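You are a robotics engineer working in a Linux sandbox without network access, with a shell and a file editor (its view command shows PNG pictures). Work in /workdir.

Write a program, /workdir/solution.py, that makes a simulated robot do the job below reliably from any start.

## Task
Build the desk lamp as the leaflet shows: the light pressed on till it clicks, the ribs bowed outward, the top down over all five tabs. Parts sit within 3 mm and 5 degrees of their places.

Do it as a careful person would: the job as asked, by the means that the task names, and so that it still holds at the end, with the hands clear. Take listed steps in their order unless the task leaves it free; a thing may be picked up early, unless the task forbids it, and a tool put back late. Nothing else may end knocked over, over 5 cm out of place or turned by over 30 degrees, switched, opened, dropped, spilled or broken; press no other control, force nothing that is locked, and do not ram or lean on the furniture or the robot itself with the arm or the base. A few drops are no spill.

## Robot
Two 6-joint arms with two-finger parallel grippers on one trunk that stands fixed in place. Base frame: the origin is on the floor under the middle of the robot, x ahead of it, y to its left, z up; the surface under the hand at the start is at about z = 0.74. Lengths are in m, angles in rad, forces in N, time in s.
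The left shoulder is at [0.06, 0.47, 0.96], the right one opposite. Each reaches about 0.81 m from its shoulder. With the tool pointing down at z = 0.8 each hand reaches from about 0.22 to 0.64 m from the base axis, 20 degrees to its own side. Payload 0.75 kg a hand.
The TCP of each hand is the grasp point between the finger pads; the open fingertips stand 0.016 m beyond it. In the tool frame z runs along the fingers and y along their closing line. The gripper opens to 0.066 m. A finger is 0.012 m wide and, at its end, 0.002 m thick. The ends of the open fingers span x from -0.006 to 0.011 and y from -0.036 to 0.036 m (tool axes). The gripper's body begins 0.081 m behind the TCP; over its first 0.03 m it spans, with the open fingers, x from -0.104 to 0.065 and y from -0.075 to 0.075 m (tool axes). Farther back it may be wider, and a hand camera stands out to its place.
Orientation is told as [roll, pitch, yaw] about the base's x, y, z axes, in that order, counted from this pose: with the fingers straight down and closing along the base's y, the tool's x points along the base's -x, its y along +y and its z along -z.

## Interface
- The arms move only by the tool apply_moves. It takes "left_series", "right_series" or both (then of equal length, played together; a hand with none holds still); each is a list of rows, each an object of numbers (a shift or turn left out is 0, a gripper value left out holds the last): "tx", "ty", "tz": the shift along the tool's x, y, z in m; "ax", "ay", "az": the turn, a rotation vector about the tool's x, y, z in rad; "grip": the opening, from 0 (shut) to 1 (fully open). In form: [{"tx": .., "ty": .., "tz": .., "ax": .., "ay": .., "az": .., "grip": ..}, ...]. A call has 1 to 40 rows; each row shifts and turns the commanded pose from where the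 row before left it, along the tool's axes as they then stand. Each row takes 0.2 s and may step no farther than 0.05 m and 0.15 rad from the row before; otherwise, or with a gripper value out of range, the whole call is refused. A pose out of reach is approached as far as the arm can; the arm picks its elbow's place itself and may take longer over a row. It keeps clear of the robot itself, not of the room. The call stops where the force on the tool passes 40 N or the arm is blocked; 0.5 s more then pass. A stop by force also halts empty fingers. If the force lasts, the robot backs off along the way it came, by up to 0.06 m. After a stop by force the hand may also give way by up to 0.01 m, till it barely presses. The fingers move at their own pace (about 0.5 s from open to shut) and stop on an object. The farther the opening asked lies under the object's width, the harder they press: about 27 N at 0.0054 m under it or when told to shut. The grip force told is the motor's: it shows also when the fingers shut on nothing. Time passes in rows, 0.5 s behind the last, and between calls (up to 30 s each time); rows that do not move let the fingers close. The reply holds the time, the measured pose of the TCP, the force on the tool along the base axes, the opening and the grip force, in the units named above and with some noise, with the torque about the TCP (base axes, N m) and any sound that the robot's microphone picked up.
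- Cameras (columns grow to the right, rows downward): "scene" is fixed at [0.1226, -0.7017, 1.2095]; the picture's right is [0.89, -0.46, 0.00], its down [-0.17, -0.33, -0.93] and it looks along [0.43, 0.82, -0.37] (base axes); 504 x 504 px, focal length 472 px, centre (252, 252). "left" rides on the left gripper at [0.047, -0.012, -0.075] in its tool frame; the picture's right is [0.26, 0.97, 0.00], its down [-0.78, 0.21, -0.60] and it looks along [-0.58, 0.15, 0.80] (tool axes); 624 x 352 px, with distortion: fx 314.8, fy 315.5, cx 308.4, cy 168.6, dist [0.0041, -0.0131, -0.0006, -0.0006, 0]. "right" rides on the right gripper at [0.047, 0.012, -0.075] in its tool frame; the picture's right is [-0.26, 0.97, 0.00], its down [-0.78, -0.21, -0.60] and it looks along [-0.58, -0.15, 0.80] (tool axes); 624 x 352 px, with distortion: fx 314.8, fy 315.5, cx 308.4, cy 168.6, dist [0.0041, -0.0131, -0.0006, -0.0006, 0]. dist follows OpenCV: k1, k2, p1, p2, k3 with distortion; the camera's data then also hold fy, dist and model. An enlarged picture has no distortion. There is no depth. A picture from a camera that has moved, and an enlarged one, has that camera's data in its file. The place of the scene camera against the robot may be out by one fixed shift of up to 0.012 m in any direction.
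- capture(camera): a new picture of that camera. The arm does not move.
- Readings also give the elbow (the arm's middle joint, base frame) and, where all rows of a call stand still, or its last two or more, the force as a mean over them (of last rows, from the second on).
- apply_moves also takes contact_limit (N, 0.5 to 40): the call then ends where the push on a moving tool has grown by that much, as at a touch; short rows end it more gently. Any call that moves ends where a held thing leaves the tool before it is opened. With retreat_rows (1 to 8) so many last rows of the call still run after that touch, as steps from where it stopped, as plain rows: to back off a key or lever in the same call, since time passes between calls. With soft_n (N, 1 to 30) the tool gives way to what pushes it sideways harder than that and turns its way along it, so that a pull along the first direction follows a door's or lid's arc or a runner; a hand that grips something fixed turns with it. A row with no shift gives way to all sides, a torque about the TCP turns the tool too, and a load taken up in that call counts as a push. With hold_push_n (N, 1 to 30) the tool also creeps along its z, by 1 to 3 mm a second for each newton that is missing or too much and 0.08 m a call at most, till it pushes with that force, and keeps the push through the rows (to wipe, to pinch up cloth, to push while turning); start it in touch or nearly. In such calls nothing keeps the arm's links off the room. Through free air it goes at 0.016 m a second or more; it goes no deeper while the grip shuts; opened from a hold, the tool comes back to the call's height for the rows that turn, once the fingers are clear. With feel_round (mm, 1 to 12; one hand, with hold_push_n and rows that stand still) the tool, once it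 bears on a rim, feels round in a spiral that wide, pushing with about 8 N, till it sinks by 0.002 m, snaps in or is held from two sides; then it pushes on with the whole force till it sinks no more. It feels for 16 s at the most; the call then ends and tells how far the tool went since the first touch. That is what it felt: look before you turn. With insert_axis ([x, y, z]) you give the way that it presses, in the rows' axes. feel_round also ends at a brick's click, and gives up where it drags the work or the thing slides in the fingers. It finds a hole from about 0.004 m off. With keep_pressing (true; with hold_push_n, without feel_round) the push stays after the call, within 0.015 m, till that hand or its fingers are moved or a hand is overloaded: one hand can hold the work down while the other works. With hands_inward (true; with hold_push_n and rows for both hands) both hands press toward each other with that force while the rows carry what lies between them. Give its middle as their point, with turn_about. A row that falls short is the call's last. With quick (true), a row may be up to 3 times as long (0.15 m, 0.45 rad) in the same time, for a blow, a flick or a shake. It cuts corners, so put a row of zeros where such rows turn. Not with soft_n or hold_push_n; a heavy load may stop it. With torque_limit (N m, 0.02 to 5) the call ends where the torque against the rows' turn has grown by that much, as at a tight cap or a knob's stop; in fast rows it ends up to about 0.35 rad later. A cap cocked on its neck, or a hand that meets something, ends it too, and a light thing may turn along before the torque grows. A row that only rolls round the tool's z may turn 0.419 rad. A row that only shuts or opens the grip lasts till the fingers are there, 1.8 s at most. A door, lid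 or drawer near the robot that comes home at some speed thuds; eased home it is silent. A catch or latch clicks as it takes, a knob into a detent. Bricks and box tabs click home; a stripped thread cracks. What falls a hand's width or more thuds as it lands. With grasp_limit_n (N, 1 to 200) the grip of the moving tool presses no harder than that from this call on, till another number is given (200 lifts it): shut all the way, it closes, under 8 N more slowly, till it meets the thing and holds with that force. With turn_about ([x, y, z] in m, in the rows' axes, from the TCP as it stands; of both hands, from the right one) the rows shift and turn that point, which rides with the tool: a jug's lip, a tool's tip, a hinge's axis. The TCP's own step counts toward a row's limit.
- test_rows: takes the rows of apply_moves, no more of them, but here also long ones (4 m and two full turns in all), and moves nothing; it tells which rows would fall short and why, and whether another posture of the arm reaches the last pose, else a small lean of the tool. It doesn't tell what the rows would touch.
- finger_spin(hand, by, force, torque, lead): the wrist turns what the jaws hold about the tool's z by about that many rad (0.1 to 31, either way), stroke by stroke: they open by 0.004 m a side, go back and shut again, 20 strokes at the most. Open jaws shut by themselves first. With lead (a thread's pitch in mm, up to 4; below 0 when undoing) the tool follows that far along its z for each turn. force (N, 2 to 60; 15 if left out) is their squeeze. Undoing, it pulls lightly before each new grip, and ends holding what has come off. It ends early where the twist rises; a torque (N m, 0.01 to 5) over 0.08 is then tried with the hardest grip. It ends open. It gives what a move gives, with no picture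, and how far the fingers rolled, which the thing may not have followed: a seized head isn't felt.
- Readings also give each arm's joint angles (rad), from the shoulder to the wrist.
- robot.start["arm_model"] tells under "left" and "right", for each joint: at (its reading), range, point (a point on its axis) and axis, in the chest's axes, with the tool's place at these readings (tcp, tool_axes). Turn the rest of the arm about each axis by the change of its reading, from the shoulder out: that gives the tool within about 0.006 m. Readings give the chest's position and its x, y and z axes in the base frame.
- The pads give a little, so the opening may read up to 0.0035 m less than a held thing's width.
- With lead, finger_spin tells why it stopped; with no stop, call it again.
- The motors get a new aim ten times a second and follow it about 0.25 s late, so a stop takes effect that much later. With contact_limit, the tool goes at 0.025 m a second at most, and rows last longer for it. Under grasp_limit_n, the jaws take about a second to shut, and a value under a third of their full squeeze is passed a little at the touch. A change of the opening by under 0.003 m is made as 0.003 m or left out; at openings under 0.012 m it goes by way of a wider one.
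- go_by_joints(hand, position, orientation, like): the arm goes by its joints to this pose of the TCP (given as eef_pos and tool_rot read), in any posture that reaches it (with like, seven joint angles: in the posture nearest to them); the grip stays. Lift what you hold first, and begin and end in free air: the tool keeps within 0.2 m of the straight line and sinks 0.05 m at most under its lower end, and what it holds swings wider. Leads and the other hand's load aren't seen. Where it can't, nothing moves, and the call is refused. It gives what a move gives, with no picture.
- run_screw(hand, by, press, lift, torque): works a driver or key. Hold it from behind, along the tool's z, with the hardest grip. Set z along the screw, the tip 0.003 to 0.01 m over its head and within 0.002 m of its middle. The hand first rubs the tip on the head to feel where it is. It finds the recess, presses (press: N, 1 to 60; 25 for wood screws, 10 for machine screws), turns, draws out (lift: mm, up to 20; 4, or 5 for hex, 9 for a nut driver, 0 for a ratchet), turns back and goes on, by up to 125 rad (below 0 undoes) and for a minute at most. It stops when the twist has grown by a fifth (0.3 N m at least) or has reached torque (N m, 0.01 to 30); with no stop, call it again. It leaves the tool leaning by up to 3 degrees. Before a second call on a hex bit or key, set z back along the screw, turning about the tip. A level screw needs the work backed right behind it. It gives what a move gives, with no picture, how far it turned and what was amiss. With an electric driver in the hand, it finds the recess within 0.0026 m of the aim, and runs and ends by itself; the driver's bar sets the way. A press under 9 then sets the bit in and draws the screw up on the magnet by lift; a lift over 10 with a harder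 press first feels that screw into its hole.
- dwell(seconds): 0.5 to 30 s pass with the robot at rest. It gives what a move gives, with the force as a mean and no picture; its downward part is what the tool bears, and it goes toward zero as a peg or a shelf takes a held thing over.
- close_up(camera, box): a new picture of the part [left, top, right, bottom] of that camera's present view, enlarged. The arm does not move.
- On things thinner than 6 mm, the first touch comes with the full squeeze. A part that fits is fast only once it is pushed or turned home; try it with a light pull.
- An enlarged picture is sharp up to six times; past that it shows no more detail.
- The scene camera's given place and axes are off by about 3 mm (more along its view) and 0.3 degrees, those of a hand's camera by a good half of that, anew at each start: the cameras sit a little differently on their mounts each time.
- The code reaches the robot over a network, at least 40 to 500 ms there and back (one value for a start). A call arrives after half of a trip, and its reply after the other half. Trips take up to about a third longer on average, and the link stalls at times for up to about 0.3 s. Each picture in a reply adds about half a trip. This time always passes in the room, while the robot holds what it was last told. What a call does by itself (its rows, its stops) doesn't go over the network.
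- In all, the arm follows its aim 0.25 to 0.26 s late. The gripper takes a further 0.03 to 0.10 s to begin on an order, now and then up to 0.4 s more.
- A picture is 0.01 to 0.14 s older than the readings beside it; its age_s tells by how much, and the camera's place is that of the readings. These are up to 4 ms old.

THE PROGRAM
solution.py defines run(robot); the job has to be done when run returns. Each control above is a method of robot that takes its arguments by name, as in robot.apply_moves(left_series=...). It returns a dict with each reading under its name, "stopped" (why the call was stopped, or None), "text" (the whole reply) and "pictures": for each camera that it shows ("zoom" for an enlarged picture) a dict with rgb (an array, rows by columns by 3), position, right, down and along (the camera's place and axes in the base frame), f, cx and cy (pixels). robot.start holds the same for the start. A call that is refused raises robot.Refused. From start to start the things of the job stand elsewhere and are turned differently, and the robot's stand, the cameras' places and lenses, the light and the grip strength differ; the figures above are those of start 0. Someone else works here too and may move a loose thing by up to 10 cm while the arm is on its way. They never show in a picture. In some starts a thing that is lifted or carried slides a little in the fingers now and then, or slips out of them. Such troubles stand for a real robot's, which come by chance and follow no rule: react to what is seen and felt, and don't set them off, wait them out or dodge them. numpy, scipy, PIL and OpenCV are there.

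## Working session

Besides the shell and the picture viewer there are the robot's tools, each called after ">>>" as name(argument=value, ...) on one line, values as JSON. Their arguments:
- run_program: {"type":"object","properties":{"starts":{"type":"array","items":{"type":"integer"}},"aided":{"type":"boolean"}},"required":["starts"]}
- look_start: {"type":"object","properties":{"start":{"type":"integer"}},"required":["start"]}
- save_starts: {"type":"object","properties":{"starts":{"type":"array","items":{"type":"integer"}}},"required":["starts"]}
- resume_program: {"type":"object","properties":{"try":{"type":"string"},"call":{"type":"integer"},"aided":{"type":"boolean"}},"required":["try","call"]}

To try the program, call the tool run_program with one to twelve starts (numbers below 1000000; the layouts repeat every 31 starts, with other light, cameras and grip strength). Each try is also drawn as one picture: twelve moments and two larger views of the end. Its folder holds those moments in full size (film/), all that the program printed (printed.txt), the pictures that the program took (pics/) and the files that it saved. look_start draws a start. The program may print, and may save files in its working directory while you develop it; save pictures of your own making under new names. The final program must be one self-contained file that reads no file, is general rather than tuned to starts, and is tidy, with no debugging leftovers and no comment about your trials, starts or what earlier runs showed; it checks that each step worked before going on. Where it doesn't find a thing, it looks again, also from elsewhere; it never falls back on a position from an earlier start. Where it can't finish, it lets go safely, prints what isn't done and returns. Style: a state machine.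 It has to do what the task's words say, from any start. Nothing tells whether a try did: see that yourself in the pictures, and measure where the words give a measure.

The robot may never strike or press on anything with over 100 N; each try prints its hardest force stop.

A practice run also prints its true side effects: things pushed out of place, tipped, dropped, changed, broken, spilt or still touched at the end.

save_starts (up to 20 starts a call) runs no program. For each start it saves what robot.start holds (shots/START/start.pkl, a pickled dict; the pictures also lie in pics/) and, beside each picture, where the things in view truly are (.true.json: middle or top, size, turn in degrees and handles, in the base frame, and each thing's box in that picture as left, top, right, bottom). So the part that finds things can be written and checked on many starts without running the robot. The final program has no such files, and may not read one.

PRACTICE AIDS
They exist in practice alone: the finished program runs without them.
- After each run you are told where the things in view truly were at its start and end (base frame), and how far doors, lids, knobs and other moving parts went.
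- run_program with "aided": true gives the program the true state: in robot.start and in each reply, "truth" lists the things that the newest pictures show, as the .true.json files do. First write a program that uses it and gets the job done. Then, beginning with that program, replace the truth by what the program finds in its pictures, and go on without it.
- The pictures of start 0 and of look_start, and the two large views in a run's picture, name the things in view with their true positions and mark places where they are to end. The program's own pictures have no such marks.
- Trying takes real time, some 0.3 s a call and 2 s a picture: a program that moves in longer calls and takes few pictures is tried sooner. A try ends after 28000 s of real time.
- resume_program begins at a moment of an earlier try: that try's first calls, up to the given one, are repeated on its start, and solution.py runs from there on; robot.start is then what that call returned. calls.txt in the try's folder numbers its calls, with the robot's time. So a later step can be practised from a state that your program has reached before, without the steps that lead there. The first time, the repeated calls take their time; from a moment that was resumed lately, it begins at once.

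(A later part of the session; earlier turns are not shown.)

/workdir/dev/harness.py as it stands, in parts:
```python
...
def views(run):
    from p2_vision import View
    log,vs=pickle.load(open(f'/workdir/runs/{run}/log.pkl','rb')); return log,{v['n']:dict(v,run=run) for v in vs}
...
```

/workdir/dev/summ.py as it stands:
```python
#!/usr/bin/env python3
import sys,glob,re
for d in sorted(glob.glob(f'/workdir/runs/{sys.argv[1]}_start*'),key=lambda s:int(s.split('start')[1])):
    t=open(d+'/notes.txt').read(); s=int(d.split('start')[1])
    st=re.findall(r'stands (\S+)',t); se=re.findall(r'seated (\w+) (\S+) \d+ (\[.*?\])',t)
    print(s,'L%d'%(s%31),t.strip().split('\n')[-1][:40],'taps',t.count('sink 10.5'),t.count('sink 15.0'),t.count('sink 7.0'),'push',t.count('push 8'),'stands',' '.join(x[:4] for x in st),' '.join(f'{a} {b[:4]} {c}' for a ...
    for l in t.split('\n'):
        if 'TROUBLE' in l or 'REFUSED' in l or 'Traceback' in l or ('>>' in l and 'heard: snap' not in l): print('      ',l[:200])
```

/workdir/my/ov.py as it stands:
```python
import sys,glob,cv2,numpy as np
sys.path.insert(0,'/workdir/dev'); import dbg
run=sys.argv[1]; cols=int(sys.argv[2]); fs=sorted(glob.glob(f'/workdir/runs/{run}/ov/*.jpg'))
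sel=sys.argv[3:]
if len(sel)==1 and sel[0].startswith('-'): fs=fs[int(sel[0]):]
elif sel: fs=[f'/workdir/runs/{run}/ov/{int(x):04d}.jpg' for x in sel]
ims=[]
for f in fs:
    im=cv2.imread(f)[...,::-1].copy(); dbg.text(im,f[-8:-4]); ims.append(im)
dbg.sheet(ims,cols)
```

>>> run_program(starts=[58,59,60,61,32,36,37,38,39,40,41,42])

```text
start 58: the program ran to its end; ended at 847 s after 456 calls; force stops 0; side effects: none; picture: runs/049_start58/film.png
truly, at the start (base frame, m): lamp base middle [0.397, 0.013, 0.756], turned 154.0 degrees; shade tube middle [0.537, 0.056, 0.795], turned 90.0 degrees; plywood rib middle [0.53, -0.178, 0.816], turned 150.0 degrees; plywood rib middle [0.507, -0.218, 0.816], turned 150.0 degrees; plywood rib middle [0.484, -0.258, 0.816], turned 150.0 degrees; plywood rib middle [0.462, -0.298, 0.816], turned 150.0 degrees; plywood rib middle [0.439, -0.337, 0.816], turned 150.0 degrees; lamp top middle [0.581, 0.353, 0.753], turned -171.0 degrees; puck light middle [0.574, 0.146, 0.753], turned -128.0 degrees; slotted block middle [0.49, -0.261, 0.75], turned -120.0 degrees; dowel board middle [0.515, 0.965, 0.748], turned -90.0 degrees
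truly, at the end (base frame, m): lamp base middle [0.31, 0.178, 0.756], turned 160.0 degrees; shade tube middle [0.31, 0.178, 0.82], turned 80.0 degrees; plywood rib middle [0.325, 0.125, 0.82], turned -74.0 degrees; plywood rib middle [0.264, 0.147, 0.82], turned -146.0 degrees; plywood rib middle [0.266, 0.211, 0.82], turned 142.0 degrees; plywood rib middle [0.328, 0.23, 0.82], turned 70.0 degrees; plywood rib middle [0.364, 0.176, 0.82], turned -2.0 degrees; lamp top middle [0.31, 0.178, 0.892], turned 160.0 degrees; slotted block middle [0.49, -0.257, 0.75], turned -120.0 degrees
take_part: the light is not where it was
The lamp is built.

start 59: the program ran to its end; ended at 649 s after 395 calls; force stops 0; side effects: none; picture: runs/049_start59/film.png
truly, at the start (base frame, m): lamp base middle [0.536, 0.16, 0.756], turned 80.0 degrees; shade tube middle [0.562, 0.328, 0.795], turned -163.0 degrees; plywood rib middle [0.483, 0.002, 0.816], turned 173.0 degrees; plywood rib middle [0.478, -0.044, 0.816], turned 173.0 degrees; plywood rib middle [0.472, -0.09, 0.816], turned 173.0 degrees; plywood rib middle [0.467, -0.135, 0.816], turned 173.0 degrees; plywood rib middle [0.462, -0.181, 0.816], turned 173.0 degrees; lamp top middle [0.541, 0.484, 0.753], turned -114.0 degrees; puck light middle [0.313, 0.176, 0.753], turned 172.0 degrees; leaflet middle [0.77, 0.121, 0.873], turned -100.0 degrees; slotted block middle [0.479, -0.091, 0.75], turned -97.0 degrees
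truly, at the end (base frame, m): lamp base middle [0.419, 0.299, 0.756], turned 82.0 degrees; shade tube middle [0.42, 0.299, 0.82], turned -148.0 degrees; plywood rib middle [0.429, 0.245, 0.82], turned -80.0 degrees; plywood rib middle [0.371, 0.273, 0.82], turned -152.0 degrees; plywood rib middle [0.38, 0.337, 0.82], turned 136.0 degrees; plywood rib middle [0.444, 0.348, 0.82], turned 64.0 degrees; plywood rib middle [0.474, 0.291, 0.82], turned -8.0 degrees; lamp top middle [0.42, 0.299, 0.892], turned 154.0 degrees
The lamp is built.

start 60: the program ran to its end; ended at 791 s after 448 calls; force stops 0; side effects: none; picture: runs/049_start60/film.png
truly, at the start (base frame, m): lamp base middle [0.526, 0.155, 0.756], turned -110.0 degrees; shade tube middle [0.286, 0.254, 0.795], turned 75.0 degrees; plywood rib middle [0.381, -0.004, 0.816], turned -178.0 degrees; plywood rib middle [0.383, -0.05, 0.816], turned -178.0 degrees; plywood rib middle [0.385, -0.096, 0.816], turned -178.0 degrees; plywood rib middle [0.387, -0.142, 0.816], turned -178.0 degrees; plywood rib middle [0.389, -0.188, 0.816], turned -178.0 degrees; lamp top middle [0.471, 0.37, 0.753], turned -87.0 degrees; puck light middle [0.351, 0.079, 0.753], turned 168.0 degrees; slotted block middle [0.392, -0.096, 0.75], turned -88.0 degrees
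truly, at the end (base frame, m): lamp base middle [0.442, 0.22, 0.756], turned -114.0 degrees; shade tube middle [0.442, 0.22, 0.82], turned 86.0 degrees; plywood rib middle [0.47, 0.173, 0.82], turned -60.0 degrees; plywood rib middle [0.405, 0.179, 0.82], turned -132.0 degrees; plywood rib middle [0.392, 0.242, 0.82], turned 156.0 degrees; plywood rib middle [0.447, 0.275, 0.82], turned 84.0 degrees; plywood rib middle [0.496, 0.232, 0.82], turned 12.0 degrees; lamp top middle [0.442, 0.22, 0.892], turned 174.0 degrees
The lamp is built.

start 61: the program ran to its end; ended at 647 s after 414 calls; force stops 0; side effects: none; picture: runs/049_start61/film.png
truly, at the start (base frame, m): lamp base middle [0.409, 0.266, 0.756], turned 90.0 degrees; shade tube middle [0.549, 0.186, 0.795], turned -28.0 degrees; plywood rib middle [0.476, -0.022, 0.816], turned 160.0 degrees; plywood rib middle [0.461, -0.065, 0.816], turned 160.0 degrees; plywood rib middle [0.445, -0.109, 0.816], turned 160.0 degrees; plywood rib middle [0.43, -0.152, 0.816], turned 160.0 degrees; plywood rib middle [0.415, -0.195, 0.816], turned 160.0 degrees; lamp top middle [0.547, 0.502, 0.753], turned 128.0 degrees; puck light middle [0.365, 0.058, 0.753], turned -165.0 degrees; slotted block middle [0.452, -0.111, 0.75], turned -110.0 degrees
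truly, at the end (base frame, m): lamp base middle [0.388, 0.353, 0.756], turned 91.0 degrees; shade tube middle [0.617, 0.33, 0.768], turned -162.0 degrees; plywood rib middle [0.476, -0.022, 0.816], turned 160.0 degrees; plywood rib middle [0.461, -0.065, 0.816], turned 160.0 degrees; plywood rib middle [0.445, -0.109, 0.816], turned 160.0 degrees; plywood rib middle [0.43, -0.152, 0.816], turned 160.0 degrees; plywood rib middle [0.415, -0.195, 0.816], turned 160.0 degrees; lamp top middle [0.547, 0.502, 0.753], turned 128.0 degrees; puck light middle [0.388, 0.353, 0.778], turned -106.0 degrees; leaflet middle [0.749, 0.236, 0.873], turned -89.0 degrees
place_base: the base is not where it was
set_round: the left arm fell short: stopped in row 9 (left hand): the held thing left the tool; the commanded pose is now the measured one
take_part: the tube is not where it was
take_part: the fingers missed the tube
take_part: the fingers missed the tube
take_part: the tube is not where it was
take_part: the tube is not where it was
take_part: the fingers missed the tube
take_part: the tube is not where it was
Not done: the tube is not on the lamp, the top is not on the lamp, 5 of the ribs are not in the base

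start 32: the program ran to its end; ended at 696 s after 432 calls; force stops 0; side effects: none; picture: runs/049_start32/film.png
truly, at the start (base frame, m): lamp base middle [0.53, 0.079, 0.756], turned -87.0 degrees; shade tube middle [0.359, 0.116, 0.795], turned -89.0 degrees; plywood rib middle [0.466, -0.159, 0.816], turned 168.0 degrees; plywood rib middle [0.456, -0.204, 0.816], turned 168.0 degrees; plywood rib middle [0.447, -0.249, 0.816], turned 168.0 degrees; plywood rib middle [0.437, -0.294, 0.816], turned 168.0 degrees; plywood rib middle [0.428, -0.339, 0.816], turned 168.0 degrees; lamp top middle [0.456, 0.291, 0.753], turned -80.0 degrees; puck light middle [0.587, -0.049, 0.753], turned -113.0 degrees; slotted block middle [0.453, -0.251, 0.75], turned -102.0 degrees
truly, at the end (base frame, m): lamp base middle [0.436, 0.27, 0.756], turned -115.0 degrees; shade tube middle [0.435, 0.27, 0.82], turned -68.0 degrees; plywood rib middle [0.462, 0.222, 0.82], turned -61.0 degrees; plywood rib middle [0.398, 0.23, 0.82], turned -133.0 degrees; plywood rib middle [0.386, 0.293, 0.82], turned 155.0 degrees; plywood rib middle [0.443, 0.324, 0.82], turned 83.0 degrees; plywood rib middle [0.49, 0.28, 0.82], turned 11.0 degrees; lamp top middle [0.436, 0.27, 0.892], turned -115.0 degrees; slotted block middle [0.453, -0.245, 0.75], turned -102.0 degrees
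The lamp is built.

start 36: the program ran to its end; ended at 688 s after 386 calls; force stops 0; side effects: none; picture: runs/049_start36/film.png
truly, at the start (base frame, m): lamp base middle [0.579, 0.13, 0.756], turned -130.0 degrees; shade tube middle [0.413, 0.049, 0.795], turned -73.0 degrees; plywood rib middle [0.3, -0.053, 0.816], turned -146.0 degrees; plywood rib middle [0.325, -0.091, 0.816], turned -146.0 degrees; plywood rib middle [0.351, -0.13, 0.816], turned -146.0 degrees; plywood rib middle [0.377, -0.168, 0.816], turned -146.0 degrees; plywood rib middle [0.403, -0.206, 0.816], turned -146.0 degrees; lamp top middle [0.457, 0.501, 0.753], turned -91.0 degrees; puck light middle [0.328, 0.218, 0.753], turned 13.0 degrees; slotted block middle [0.357, -0.126, 0.75], turned -56.0 degrees
truly, at the end (base frame, m): lamp base middle [0.428, 0.272, 0.756], turned -136.0 degrees; shade tube middle [0.428, 0.273, 0.82], turned -44.0 degrees; plywood rib middle [0.379, 0.248, 0.82], turned -154.0 degrees; plywood rib middle [0.39, 0.312, 0.82], turned 134.0 degrees; plywood rib middle [0.454, 0.321, 0.82], turned 62.0 degrees; plywood rib middle [0.483, 0.263, 0.82], turned -10.0 degrees; lamp top middle [0.428, 0.273, 0.892], turned -136.0 degrees; slotted block middle [0.354, -0.126, 0.75], turned -54.0 degrees
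The lamp is built.

start 37: the program ran to its end; ended at 769 s after 470 calls; force stops 0; side effects: none; picture: runs/049_start37/film.png
truly, at the start (base frame, m): lamp base middle [0.619, 0.098, 0.756], turned 81.0 degrees; shade tube middle [0.385, 0.279, 0.795], turned -164.0 degrees; plywood rib middle [0.42, 0.1, 0.816], turned 148.0 degrees; plywood rib middle [0.396, 0.061, 0.816], turned 148.0 degrees; plywood rib middle [0.372, 0.021, 0.816], turned 148.0 degrees; plywood rib middle [0.348, -0.018, 0.816], turned 148.0 degrees; plywood rib middle [0.323, -0.057, 0.816], turned 148.0 degrees; lamp top middle [0.591, 0.644, 0.753], turned 50.0 degrees; puck light middle [0.271, 0.311, 0.753], turned -42.0 degrees; slotted block middle [0.378, 0.018, 0.75], turned -122.0 degrees; leaflet middle [0.82, 0.239, 0.873], turned -89.0 degrees
truly, at the end (base frame, m): lamp base middle [0.472, 0.345, 0.756], turned 102.0 degrees; shade tube middle [0.472, 0.345, 0.82], turned -150.0 degrees; plywood rib middle [0.499, 0.297, 0.82], turned -60.0 degrees; plywood rib middle [0.435, 0.304, 0.82], turned -132.0 degrees; plywood rib middle [0.422, 0.367, 0.82], turned 156.0 degrees; plywood rib middle [0.478, 0.399, 0.82], turned 84.0 degrees; plywood rib middle [0.526, 0.356, 0.82], turned 12.0 degrees; lamp top middle [0.472, 0.344, 0.892], turned -42.0 degrees
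place_base: the base is not where it was
set_round: the left arm fell short: stopped in row 5 (left hand): the held thing left the tool; the commanded pose is now the measured one
The lamp is built.

start 38: the program ran to its end; ended at 626 s after 405 calls; force stops 0; side effects: none; picture: runs/049_start38/film.png
truly, at the start (base frame, m): lamp base middle [0.483, 0.012, 0.756], turned -84.0 degrees; shade tube middle [0.329, 0.025, 0.795], turned 179.0 degrees; plywood rib middle [0.512, -0.118, 0.816], turned -167.0 degrees; plywood rib middle [0.522, -0.163, 0.816], turned -167.0 degrees; plywood rib middle [0.533, -0.207, 0.816], turned -167.0 degrees; plywood rib middle [0.544, -0.252, 0.816], turned -167.0 degrees; plywood rib middle [0.554, -0.297, 0.816], turned -167.0 degrees; lamp top middle [0.405, 0.184, 0.753], turned -2.0 degrees; puck light middle [0.557, 0.141, 0.753], turned -127.0 degrees
truly, at the end (base frame, m): lamp base middle [0.442, 0.293, 0.756], turned -103.0 degrees; shade tube middle [0.442, 0.293, 0.82], turned -148.0 degrees; plywood rib middle [0.478, 0.252, 0.82], turned -48.0 degrees; plywood rib middle [0.414, 0.246, 0.82], turned -121.0 degrees; plywood rib middle [0.389, 0.305, 0.82], turned 168.0 degrees; plywood rib middle [0.437, 0.348, 0.82], turned 95.0 degrees; plywood rib middle [0.492, 0.315, 0.82], turned 24.0 degrees; lamp top middle [0.442, 0.294, 0.892], turned -30.0 degrees; slotted block middle [0.536, -0.202, 0.75], turned -76.0 degrees
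The lamp is built.

start 39: the program ran to its end; ended at 622 s after 401 calls; force stops 0; side effects: none; picture: runs/049_start39/film.png
truly, at the start (base frame, m): lamp base middle [0.407, -0.032, 0.756], turned -63.0 degrees; shade tube middle [0.353, 0.183, 0.795], turned -128.0 degrees; plywood rib middle [0.56, -0.181, 0.816], turned 175.0 degrees; plywood rib middle [0.556, -0.227, 0.816], turned 175.0 degrees; plywood rib middle [0.553, -0.273, 0.816], turned 175.0 degrees; plywood rib middle [0.549, -0.318, 0.816], turned 175.0 degrees; plywood rib middle [0.545, -0.364, 0.816], turned 175.0 degrees; lamp top middle [0.509, 0.365, 0.753], turned 125.0 degrees; puck light middle [0.464, 0.155, 0.753], turned -118.0 degrees; slotted block middle [0.559, -0.273, 0.75], turned -95.0 degrees; leaflet middle [0.761, 0.048, 0.873], turned -95.0 degrees
truly, at the end (base frame, m): lamp base middle [0.374, 0.277, 0.756], turned -67.0 degrees; shade tube middle [0.374, 0.277, 0.82], turned -115.0 degrees; plywood rib middle [0.379, 0.222, 0.82], turned -85.0 degrees; plywood rib middle [0.323, 0.255, 0.82], turned -156.0 degrees; plywood rib middle [0.337, 0.318, 0.82], turned 131.0 degrees; plywood rib middle [0.401, 0.324, 0.82], turned 59.0 degrees; plywood rib middle [0.427, 0.265, 0.82], turned -12.0 degrees; lamp top middle [0.374, 0.277, 0.892], turned 77.0 degrees; slotted block middle [0.558, -0.271, 0.75], turned -94.0 degrees
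The lamp is built.

start 40: the program ran to its end; ended at 793 s after 460 calls; force stops 0; side effects: none; picture: runs/049_start40/film.png
truly, at the start (base frame, m): lamp base middle [0.594, 0.043, 0.756], turned -177.0 degrees; shade tube middle [0.472, 0.28, 0.795], turned 5.0 degrees; plywood rib middle [0.555, -0.095, 0.816], turned 177.0 degrees; plywood rib middle [0.552, -0.141, 0.816], turned 177.0 degrees; plywood rib middle [0.55, -0.186, 0.816], turned 177.0 degrees; plywood rib middle [0.547, -0.232, 0.816], turned 177.0 degrees; plywood rib middle [0.545, -0.278, 0.816], turned 177.0 degrees; lamp top middle [0.504, 0.479, 0.753], turned -94.0 degrees; puck light middle [0.377, 0.031, 0.753], turned 63.0 degrees; slotted block middle [0.557, -0.187, 0.75], turned -93.0 degrees
truly, at the end (base frame, m): lamp base middle [0.459, 0.31, 0.756], turned -163.0 degrees; shade tube middle [0.459, 0.31, 0.82], turned 9.0 degrees; plywood rib middle [0.502, 0.277, 0.82], turned -37.0 degrees; plywood rib middle [0.441, 0.259, 0.82], turned -109.0 degrees; plywood rib middle [0.404, 0.312, 0.82], turned 179.0 degrees; plywood rib middle [0.443, 0.363, 0.82], turned 107.0 degrees; plywood rib middle [0.504, 0.342, 0.82], turned 35.0 degrees; lamp top middle [0.459, 0.311, 0.892], turned -163.0 degrees
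place_base: the left arm fell short: stopped in row 12 (left hand): the held thing left the tool; the commanded pose is now the measured one
take_part: the top is not where it was
The lamp is built.

start 41: the program ran to its end; ended at 713 s after 419 calls; force stops 0; side effects: none; picture: runs/049_start41/film.png
truly, at the start (base frame, m): lamp base middle [0.62, 0.093, 0.756], turned -130.0 degrees; shade tube middle [0.449, 0.012, 0.795], turned 98.0 degrees; plywood rib middle [0.509, -0.102, 0.816], turned 145.0 degrees; plywood rib middle [0.482, -0.14, 0.816], turned 145.0 degrees; plywood rib middle [0.456, -0.177, 0.816], turned 145.0 degrees; plywood rib middle [0.43, -0.215, 0.816], turned 145.0 degrees; plywood rib middle [0.403, -0.253, 0.816], turned 145.0 degrees; lamp top middle [0.422, 0.364, 0.753], turned -88.0 degrees; puck light middle [0.357, 0.179, 0.753], turned 96.0 degrees; slotted block middle [0.462, -0.181, 0.75], turned -125.0 degrees
truly, at the end (base frame, m): lamp base middle [0.433, 0.277, 0.756], turned -131.0 degrees; shade tube middle [0.432, 0.277, 0.82], turned 120.0 degrees; plywood rib middle [0.386, 0.249, 0.82], turned -148.0 degrees; plywood rib middle [0.391, 0.313, 0.82], turned 139.0 degrees; plywood rib middle [0.454, 0.328, 0.82], turned 67.0 degrees; plywood rib middle [0.487, 0.273, 0.82], turned -5.0 degrees; lamp top middle [0.433, 0.277, 0.892], turned -130.0 degrees; slotted block middle [0.464, -0.178, 0.75], turned -125.0 degrees
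The lamp is built.

start 42: the program ran to its end; ended at 718 s after 391 calls; force stops 0; side effects: none; picture: runs/049_start42/film.png
truly, at the start (base frame, m): lamp base middle [0.56, 0.227, 0.756], turned 13.0 degrees; shade tube middle [0.521, 0.382, 0.795], turned 107.0 degrees; plywood rib middle [0.438, -0.014, 0.816], turned 176.0 degrees; plywood rib middle [0.435, -0.06, 0.816], turned 176.0 degrees; plywood rib middle [0.432, -0.106, 0.816], turned 176.0 degrees; plywood rib middle [0.428, -0.151, 0.816], turned 176.0 degrees; plywood rib middle [0.425, -0.197, 0.816], turned 176.0 degrees; lamp top middle [0.617, 0.521, 0.753], turned -34.0 degrees; puck light middle [0.338, 0.185, 0.753], turned -138.0 degrees; slotted block middle [0.438, -0.106, 0.75], turned -94.0 degrees
truly, at the end (base frame, m): lamp base middle [0.438, 0.282, 0.756], turned 16.0 degrees; shade tube middle [0.438, 0.283, 0.82], turned 97.0 degrees; plywood rib middle [0.527, 0.25, 0.742], turned -25.0 degrees; plywood rib middle [0.393, 0.251, 0.82], turned -146.0 degrees; plywood rib middle [0.395, 0.316, 0.82], turned 142.0 degrees; plywood rib middle [0.456, 0.334, 0.82], turned 70.0 degrees; plywood rib middle [0.493, 0.281, 0.82], turned -2.0 degrees; lamp top middle [0.438, 0.282, 0.892], turned -128.0 degrees
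The lamp is built.
```

```bash
cd /workdir/runs; ../dev/summ.py 049; for s in 61 37 40; do echo; grep -B8 -A3 "TROUBLE.*left the tool" 049_start$s/notes.txt | cut -c1-220; done; sed -n '/== take_rib/,$p' 049_start42/notes.txt | grep -v settle | cut -c1-170
```

```text
32 L1 430|691 == finish real 1104 taps 5 1 1 push 1 stands 0.88 0.87 0.84 0.83 0.77 tube 0.94 [0.25 -0.01 1.17] top 0.58 [-0.68 -0.01 -1.02]
36 L5 384|682 == finish real 1077 taps 8 1 1 push 1 stands 0.93 0.95 0.93 0.93 0.92 tube 0.93 [-0.27 0.41 0.95] top 0.57 [-1.01 -0.02 -0.81]
37 L6 468|765 == finish real 1162 taps 8 1 1 push 1 stands 0.89 0.94 0.80 0.80 0.84 tube 0.88 [-0.03 0.52 0.80] top 0.54 [-0.30 0.44 -1.13]
       54|89 !! TROUBLE place_base the base is not where it was
       166|269   >> stopped in row 5 (left hand): the held thing left the tool; the commanded pose is now the measured one | 
       166|269 !! TROUBLE set_round the left arm fell short: stopped in row 5 (left hand): the held thing left the tool; the commanded pose is now the measured one
38 L7 403|621 == finish real 1015 taps 5 1 1 push 1 stands 0.83 0.92 0.73 0.88 0.90 tube 0.93 [0.68 -0.18 1.22] top 0.58 [-0.38 0.38 -0.57]
39 L8 399|617 == finish real 936 taps 5 1 1 push 1 stands 0.91 0.94 0.83 0.90 0.86 tube 0.93 [-0.04 -0.16 0.92] top 0.56 [0.43 -0.13 -0.61]
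40 L9 458|788 == finish real 1144 taps 5 1 1 push 1 stands 0.91 0.91 0.78 0.93 0.86 tube 0.95 [0.86 -0.68 0.94] top 0.59 [0.18 0.11 -1.44]
       77|132   >> stopped in row 12 (left hand): the held thing left the tool; the commanded pose is now the measured one | 
       77|132 !! TROUBLE place_base the left arm fell short: stopped in row 12 (left hand): the held thing left the tool; the commanded pose is now the measured one
       387|673 !! TROUBLE take_part the top is not where it was
41 L10 417|707 == finish real 1044 taps 6 1 1 push 1 stands 0.88 0.96 0.85 0.93 0.89 tube 0.95 [0.34 0.21 1.28] top 0.61 [0.05 -0.28 -0.55]
42 L11 389|712 == finish real 1064 taps 5 1 5 push 1 stands 0.91 0.92 0.93 0.90 0.68 tube 0.92 [-0.32 -0.65 0.97] top 0.55 [0.43 -0.40 -1.01]
58 L27 454|839 == finish real 1254 taps 7 1 1 push 1 stands 0.93 0.92 0.92 0.92 0.91 tube 0.89 [-0.57 -0.32 1.02] top 0.55 [-0.37 -0.84 -1.49]
       112|202 !! TROUBLE take_part the light is not where it was
59 L28 393|644 == finish real 989 taps 9 1 1 push 1 stands 0.96 0.96 0.96 0.91 0.95 tube 0.95 [0.30 -1.16 0.66] top 0.63 [-0.06 -0.50 -0.77]
60 L29 446|785 == finish real 1166 taps 13 1 1 push 1 stands 0.96 0.94 0.91 0.97 0.93 tube 0.97 [0.56 -0.60 0.83] top 0.58 [0.76 0.03 -0.81]
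61 L30 408|640 == recover real 1006 taps 0 0 0 push 1 stands  
       47|74 !! TROUBLE place_base the base is not where it was
       138|214   >> stopped in row 9 (left hand): the held thing left the tool; the commanded pose is now the measured one | 
       138|214 !! TROUBLE set_round the left arm fell short: stopped in row 9 (left hand): the held thing left the tool; the commanded pose is now the measured one
       175|275 !! TROUBLE take_part the tube is not where it was
       216|338 !! TROUBLE take_part the fingers missed the tube
       256|402 !! TROUBLE take_part the fingers missed the tube
       294|464 !! TROUBLE take_part the tube is not where it was
       331|522 !! TROUBLE take_part the tube is not where it was
       371|584 !! TROUBLE take_part the fingers missed the tube
       408|640 !! TROUBLE take_part the tube is not where it was

134|207   measure tube 0.578 [0.90 1.00] 101 d [-1.5 -1.7 2.5] tilt 0.346
135|209   at grasp [-0.4 0.6 -3.5] [0.08 -0.03 -0.00]
136|211   gripped tube 55.4 9.4
137|211   measure tube 0.625 [0.94 0.96] 119 d [0.3 0.5 3.0] tilt 0.481
137|211   in hand tube [2.6 -0.0 107.1]
137|211 == set_round real 348
137|211   bring at 0.906
138|214   >> stopped in row 9 (left hand): the held thing left the tool; the commanded pose is now the measured one | 
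138|214 !! TROUBLE set_round the left arm fell short: stopped in row 9 (left hand): the held thing left the tool; the commanded pose is now the measured one
138|214 == recover real 353
144|222 == survey real 361
158|235   spotted base 0.911 [398.0 358.0 765.0]

162|263   measure tube 0.406 [0.93 0.96] 97 d [0.0 -0.5 2.1] tilt 0.410
163|266   at grasp [2.1 -0.9 -1.3] [-0.06 0.26 0.13]
164|267   gripped tube 55.4 9.8
165|267   measure tube 0.531 [0.93 0.92] 108 d [-0.1 -0.6 1.9] tilt 0.467
165|267   in hand tube [2.1 0.1 105.4]
165|267 == set_round real 423
165|267   bring at 0.916
166|269   >> stopped in row 5 (left hand): the held thing left the tool; the commanded pose is now the measured one | 
166|269 !! TROUBLE set_round the left arm fell short: stopped in row 5 (left hand): the held thing left the tool; the commanded pose is now the measured one
166|269 == recover real 425
172|277 == survey real 433
186|292   spotted base 0.696 [486.0 354.0 765.0]

67|114   measure base 1.000 [0.99 0.99] 208 d [-0.06 -0.37 -0.05] tilt 0.120
72|125    settle left [-0.46 -0.05 -1.09] [0.07 0.07 0.26] trim [0.00 0.13 -0.24 0.00 0.00 0.00]
73|125   measure base 0.339 [0.89] 147 d [-0.76 0.48 1.06] tilt 0.112
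74|127   at grasp [-0.6 0.0 -1.7] [0.18 0.05 0.05]
75|128   gripped base 15.4 32.6
76|128   measure base 0.286 [0.89] 159 d [-0.02 0.02 1.05] tilt 0.061
76|128   in hand base [6.0 0.0 20.4]
77|132   >> stopped in row 12 (left hand): the held thing left the tool; the commanded pose is now the measured one | 
77|132 !! TROUBLE place_base the left arm fell short: stopped in row 12 (left hand): the held thing left the tool; the commanded pose is now the measured one
77|132 == recover real 202
83|141 == survey real 211
97|156   spotted base 1.000 [550.9 111.3 765.0]
157|275 == take_rib real 409
161|283   measure block 0.690 [0.68 0.68] 314 d [1.0 7.2 3.3] tilt 0.645
166|294   rib 0.649 50 [2.0 0.7 -0.5] [0.20 0.07 0.04]
170|303   before [-0.8 -1.9 -3.9 5.0 -5.4 -0.3]
171|303   held coarse 0.557 0.908 119 [0.1 -0.7 0.4 -10.8 0.1 6.3]
172|303   held 0.972 105 [0.1 -0.7 0.4 -8.8 0.1 7.6] tilt 0.019 []
173|308 == set_rib real 450
173|308   bring at 0.997
177|320   base here 0.940 78 [-0.4 0.0 -0.5 -5.5 1.2 1.0]
177|320   held coarse 0.389 0.401 75 [1.8 0.1 -4.8 0.5 -25.2 0.2]
178|320   held 0.833 125 [2.3 1.0 -4.8 8.4 -26.2 -6.8] tilt 1.631 []
178|320   slot 0.972 70 [0.3 -0.1 0.0 0.0 0.0 -1.8]
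181|328   sink 10.5 [0.4 -0.1 9.6] [0.05 0.01 -0.06] [0.30 0.40 0.50]
182|330   sink 6.5 [-0.4 -0.2 5.8] [0.00 0.04 -0.00] [-1.30 0.40 -0.50]
183|332   sink -3.0 [1.17 -0.78 0.02] [-0.08 -0.33 -0.07] [-1.5 0.4 4.0]
188|338   stands 0.912 227 [-0.16 0.78 -1.29] [0.23 0.06 -0.14]
188|338 == decide real 502
188|338 == take_rib real 502
191|345   measure block 0.739 [0.66 0.67] 303 d [-1.0 1.2 3.2] tilt 0.552
197|355   rib 0.658 52 [1.47 1.32 -0.57] [0.20 0.09 -0.22]
201|364   before [-0.8 -1.0 -2.6 3.8 -3.1 1.8]
202|364   held coarse 0.576 0.938 120 [0.4 -0.2 0.4 -7.1 0.1 -1.1]
203|364   held 0.972 105 [0.4 -0.3 0.4 -5.5 0.1 4.3] tilt 0.096 []
204|369 == set_rib real 536
204|369   bring at 1.007
207|378   base here 0.972 69 [-0.7 0.3 -0.6 -1.2 -4.1 -0.4]
207|378   held coarse 0.206 0.802 142 [1.8 0.2 -5.0 1.1 -25.8 0.2]
208|378   held 0.960 144 [2.3 0.6 -5.0 5.3 -25.9 -3.9] tilt 1.649 []
208|378   slot 1.000 76 [0.21 -0.07 0.02 0.00 0.08 0.29]
212|388   sink 10.5 [0.3 0.6 9.1] [0.18 0.03 -0.25] [-0.60 1.00 -0.40]
213|390   sink 6.5 [0.2 1.4 5.0] [0.08 0.02 -0.15] [0.00 0.40 -0.50]
214|392   sink -3.0 [0.24 -1.13 0.02] [-0.39 0.07 -0.19] [-1.5 0.6 6.3]
219|399   stands 0.924 232 [2.0 0.7 -1.4] [0.22 -0.68 -0.04]
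219|399 == decide real 586
219|399 == take_rib real 586
222|404   measure block 0.763 [0.72 0.72] 300 d [-1.7 3.2 3.7] tilt 0.502
227|413   rib 0.637 51 [0.86 1.23 -0.91] [0.13 0.18 -0.13]
231|422   before [-0.3 0.2 0.2 -1.4 1.1 -1.5]
232|422   held coarse 0.636 0.824 112 [1.5 0.2 -0.0 2.9 0.0 9.1]
233|422   held 0.981 106 [1.5 0.3 -0.0 3.3 0.1 8.5] tilt 0.245 []
234|427 == set_rib real 615
234|427   bring at 1.007
237|435   base here 0.959 71 [-1.3 -0.1 -0.1 2.2 1.8 0.2]
237|435   held coarse 0.183 0.822 148 [-0.09 -0.02 -0.21 -0.53 1.26 0.04]
238|435   held 0.966 143 [-0.3 -0.1 -0.2 -3.5 3.6 -8.2] tilt 0.586 []
238|435   slot 0.958 138 [-0.1 -0.1 0.0 -0.0 0.0 -1.9]
242|445   sink 10.5 [0.5 0.2 10.0] [0.05 -0.11 0.05] [0.70 -0.20 -0.80]
243|446   sink 6.5 [0.7 0.6 6.0] [0.03 0.18 0.04] [0.2 -0.9 -2.2]
244|448   sink -3.0 [0.12 0.10 -0.57] [-0.07 0.25 -0.10] [-1.40 0.30 0.10]
249|455   stands 0.933 222 [1.5 -0.5 -3.1] [0.02 -0.69 -0.14]
249|455 == decide real 659
249|455 == take_rib real 659
252|459   measure block 0.798 [0.74 0.74] 280 d [0.7 0.3 4.2] tilt 0.652
258|470   rib 0.640 48 [2.3 1.0 -1.0] [0.19 0.21 0.35]
262|479   before [1.4 -0.2 0.4 -0.2 3.1 1.1]
263|479   held coarse 0.532 0.780 103 [-0.0 -0.1 -1.0 3.0 -0.1 16.9]
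264|479   held 0.981 104 [-0.0 0.2 -1.0 3.3 -0.1 10.0] tilt 0.362 []
265|483 == set_rib real 692
265|483   bring at 1.007
268|491   base here 0.963 79 [-1.5 -0.6 0.2 1.0 1.9 -0.9]
268|491   held coarse 0.335 0.858 145 [0.11 -0.01 0.09 -0.18 -1.26 -0.18]
269|491   held 1.000 148 [-0.0 0.1 0.1 -2.7 0.9 -10.8] tilt 0.595 []
269|491   slot 0.979 141 [0.34 -0.05 0.03 -0.01 0.12 -1.18]
273|501   sink 10.5 [0.2 -0.1 11.4] [-0.09 0.09 -0.09] [0.40 -0.50 -0.40]
274|503   sink 6.5 [0.7 -1.1 7.0] [0.05 0.05 0.00] [-0.4 0.9 -1.9]
275|505   sink -3.0 [0.73 0.14 -0.32] [0.19 0.03 0.07] [-0.9 -0.2 2.2]
280|512   stands 0.908 248 [-0.8 -0.9 -1.5] [0.15 0.01 -0.04]
280|512 == decide real 740
280|512 == take_rib real 740
283|516   measure block 0.809 [0.85 0.85] 266 d [-1.2 1.2 4.0] tilt 0.391
288|524   rib 0.650 52 [0.32 0.88 -1.09] [0.06 0.24 -0.07]
292|533   before [0.5 -1.3 -0.3 1.0 1.3 -2.4]
293|533   held coarse 0.604 0.806 108 [0.7 -0.5 -0.9 -7.2 -0.1 11.6]
294|533   held 0.981 106 [0.7 -0.3 -0.9 -4.1 -0.1 10.5] tilt 0.114 []
295|537 == set_rib real 775
295|537   bring at 1.007
298|547   base here 0.971 33 [-0.9 -0.5 0.1 -1.1 -0.3 2.4]
298|547   held coarse 0.097 0.348 63 [-4.3 -0.0 -12.4 -0.2 53.4 -0.0]
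299|547   held 0.895 136 [-5.1 -0.0 -12.4 8.1 53.7 -16.1] tilt 3.0 []
299|547   slot 0.958 138 [-0.0 -0.2 0.0 -0.0 0.1 -2.9]
303|557   sink 10.5 [-1.2 -3.4 8.7] [-0.33 0.42 -0.21] [-1.8 1.6 -0.8]
304|559   sink 6.5 [0.3 -1.5 2.9] [-0.16 0.24 -0.19] [-0.10 -0.90 -0.60]
305|561   sink -3.0 [1.7 1.0 2.2] [0.32 -0.30 -0.11] [-1.9 0.9 7.1]
310|568   stands 0.680 183 [1.0 0.3 5.6] [-0.4 -1.9 -0.2]
310|568 == decide real 824
310|568 == take_part real 824
315|575   measure top 1.000 [0.90 0.91] 183 d [-6.3 -1.6 -1.1] tilt 0.170
322|588   measure top 0.607 [0.98 0.96] 112 d [-0.2 -2.3 -1.8] tilt 0.163
323|591   at grasp [0.1 3.5 1.4] [-0.62 0.30 0.05]
324|593   gripped top 32.4 33.0
325|593   measure top 0.500 [0.91] 87 d [-1.9 1.1 -1.3] tilt 0.044
325|593   in hand top [3.1 -0.2 18.4]
325|593 == set_round real 858
325|593   bring at 0.944
328|603   held 0.885 85 [0.4 0.2 0.0 43.5 -66.2 -0.2]
332|612   sink 7.0 [0.3 3.5 16.3] [0.89 -0.43 0.06] [-0.8 1.0 9.4]
335|616   held 0.104 10 [3.9 2.9 0.4 5.0 -12.8 -99.0]
339|625   sink 7.0 [2.0 3.4 16.1] [0.87 -0.73 0.07] [0.4 0.6 9.9]
342|629   held 0.200 19 [7.4 4.0 2.3 2.0 -11.0 110.8]
346|638   sink 7.0 [1.8 0.7 10.8] [0.37 -0.28 -0.24] [-0.50 0.30 0.60]
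349|642   held 0.833 80 [-0.2 -0.3 0.4 -16.5 20.0 -4.3]
353|651   sink 7.0 [2.3 2.4 11.4] [0.59 -0.57 -0.06] [1.7 -1.3 4.7]
356|655   held 0.844 81 [0.0 0.1 0.0 -8.8 10.2 2.9]
360|664   sink 7.0 [0.8 0.4 6.9] [0.03 0.03 0.00] [-1.0 0.5 -1.7]
361|666   sink 3.0 [0.2 -0.1 2.9] [0.05 0.01 -0.03] [0.50 0.20 0.10]
362|668   sink -3.5 [1.7 1.1 -0.6] [0.36 -0.36 -0.01] [1.6 -0.4 3.3]
368|676   seated top 0.555 111 [0.43 -0.40 -1.01] 0.444
368|676 == decide real 1015
368|676 == return_block real 1015
372|681   measure block 1.000 [0.94 0.95] 318 d [-1.4 -1.5 1.7] tilt 0.127
372|681   posture 0.800 False
375|687   measure block 0.746 [0.94 0.45] 286 d [1.6 -6.1 -1.8] tilt 0.689
376|690    creep right [-0.24 -0.67 0.31]
377|690   measure block 0.739 [0.91 0.47] 296 d [-0.7 0.0 -2.2] tilt 0.781
378|693    creep right [0.0 0.1 -1.6]
379|693   measure block 0.804 [0.83 0.84] 280 d [-0.1 -0.1 -2.2] tilt 0.850
380|696    creep right [-1.19 -0.52 0.06]
381|698    creep right [1.8 1.1 0.5]
382|700    creep right [-0.74 -0.44 0.74]
384|706   slid block [1.7 -1.2 1.6] [0.03 -0.20 0.38] 59.5
389|712   measure block 0.727 [0.92 0.91] 280 d [0.13 -0.42 -0.29] tilt 0.487
389|712 == decide real 1064
389|712 == finish real 1064
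```

View /workdir/runs/049_start42/film.png

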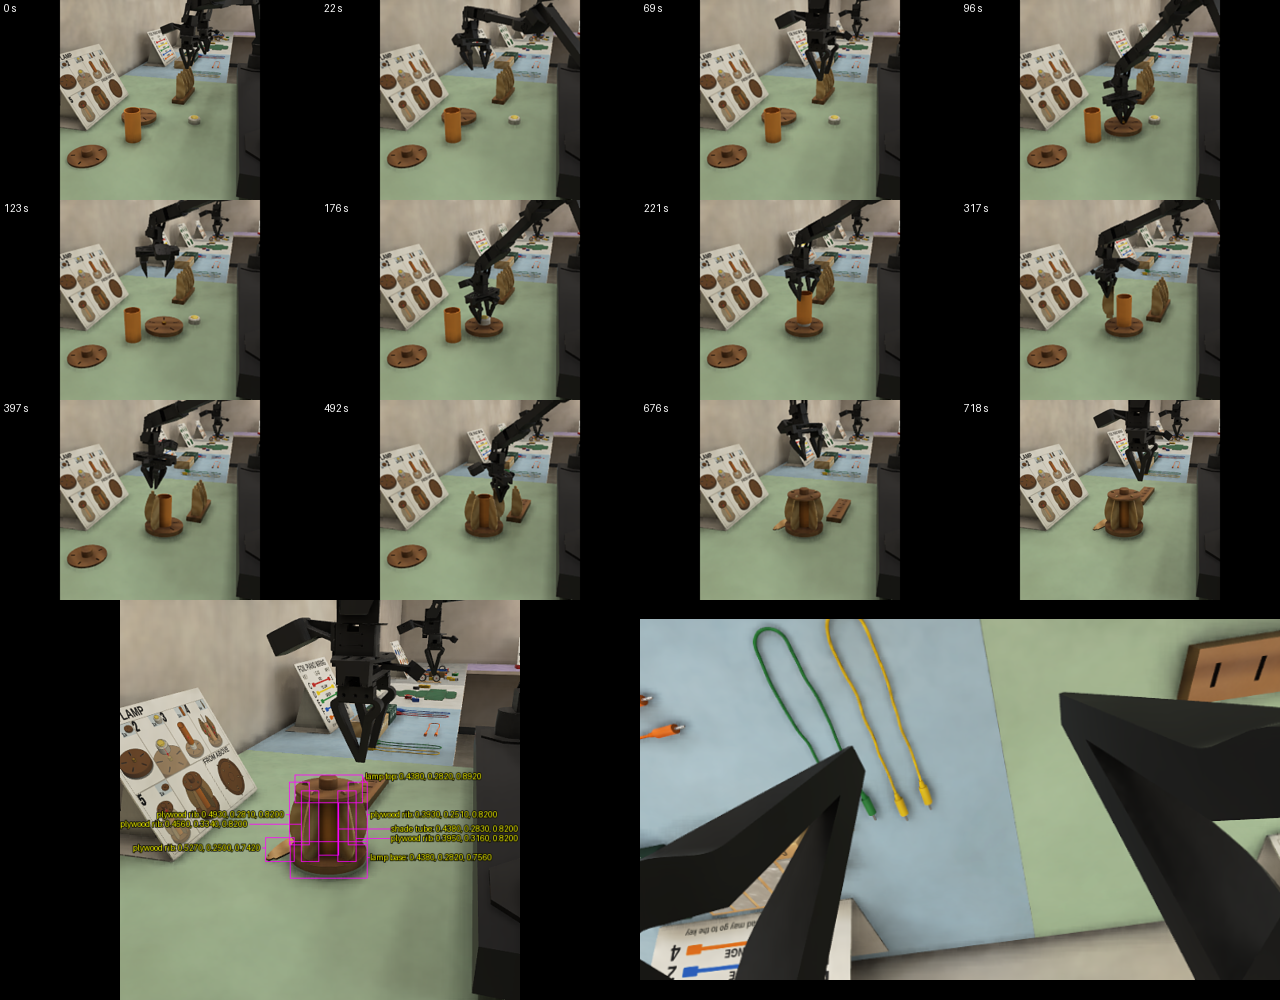

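```bash
cd /workdir && python3 my/ov.py 049_start42 2 293 298 299 310 207 268; cd dev; python3 - <<'E'
import harness,numpy as np
np.set_printoptions(suppress=True,precision=3,linewidth=200)
for run,n in (('049_start61',138),('049_start37',166),('049_start40',77),('048_start51',118)):
    log,vs=harness.views(run)
    for e in log:
        if n-2<=e[0]<=n+1:
            r=e[3]; print(run,e[0],e[1],r['time_s'],r.get('left_eef_pos'),r.get('left_grip_width'),r.get('left_gripper_force'),r.get('stopped'))
            if e[0]==n: print('    ',np.cumsum([[x['tx'],x['ty'],x['tz']] for x in e[2]['left_series']],axis=0)[:24,2]); print(r['text'][:600])
E
```

```text
049_start61 136 apply_moves 210.6 [0.5521, 0.1906, 0.8488] 0.0554 9.4 NoneTraceback (most recent call last):
  File "<stdin>", line 7, in <module>
KeyError: 'time_s'
```

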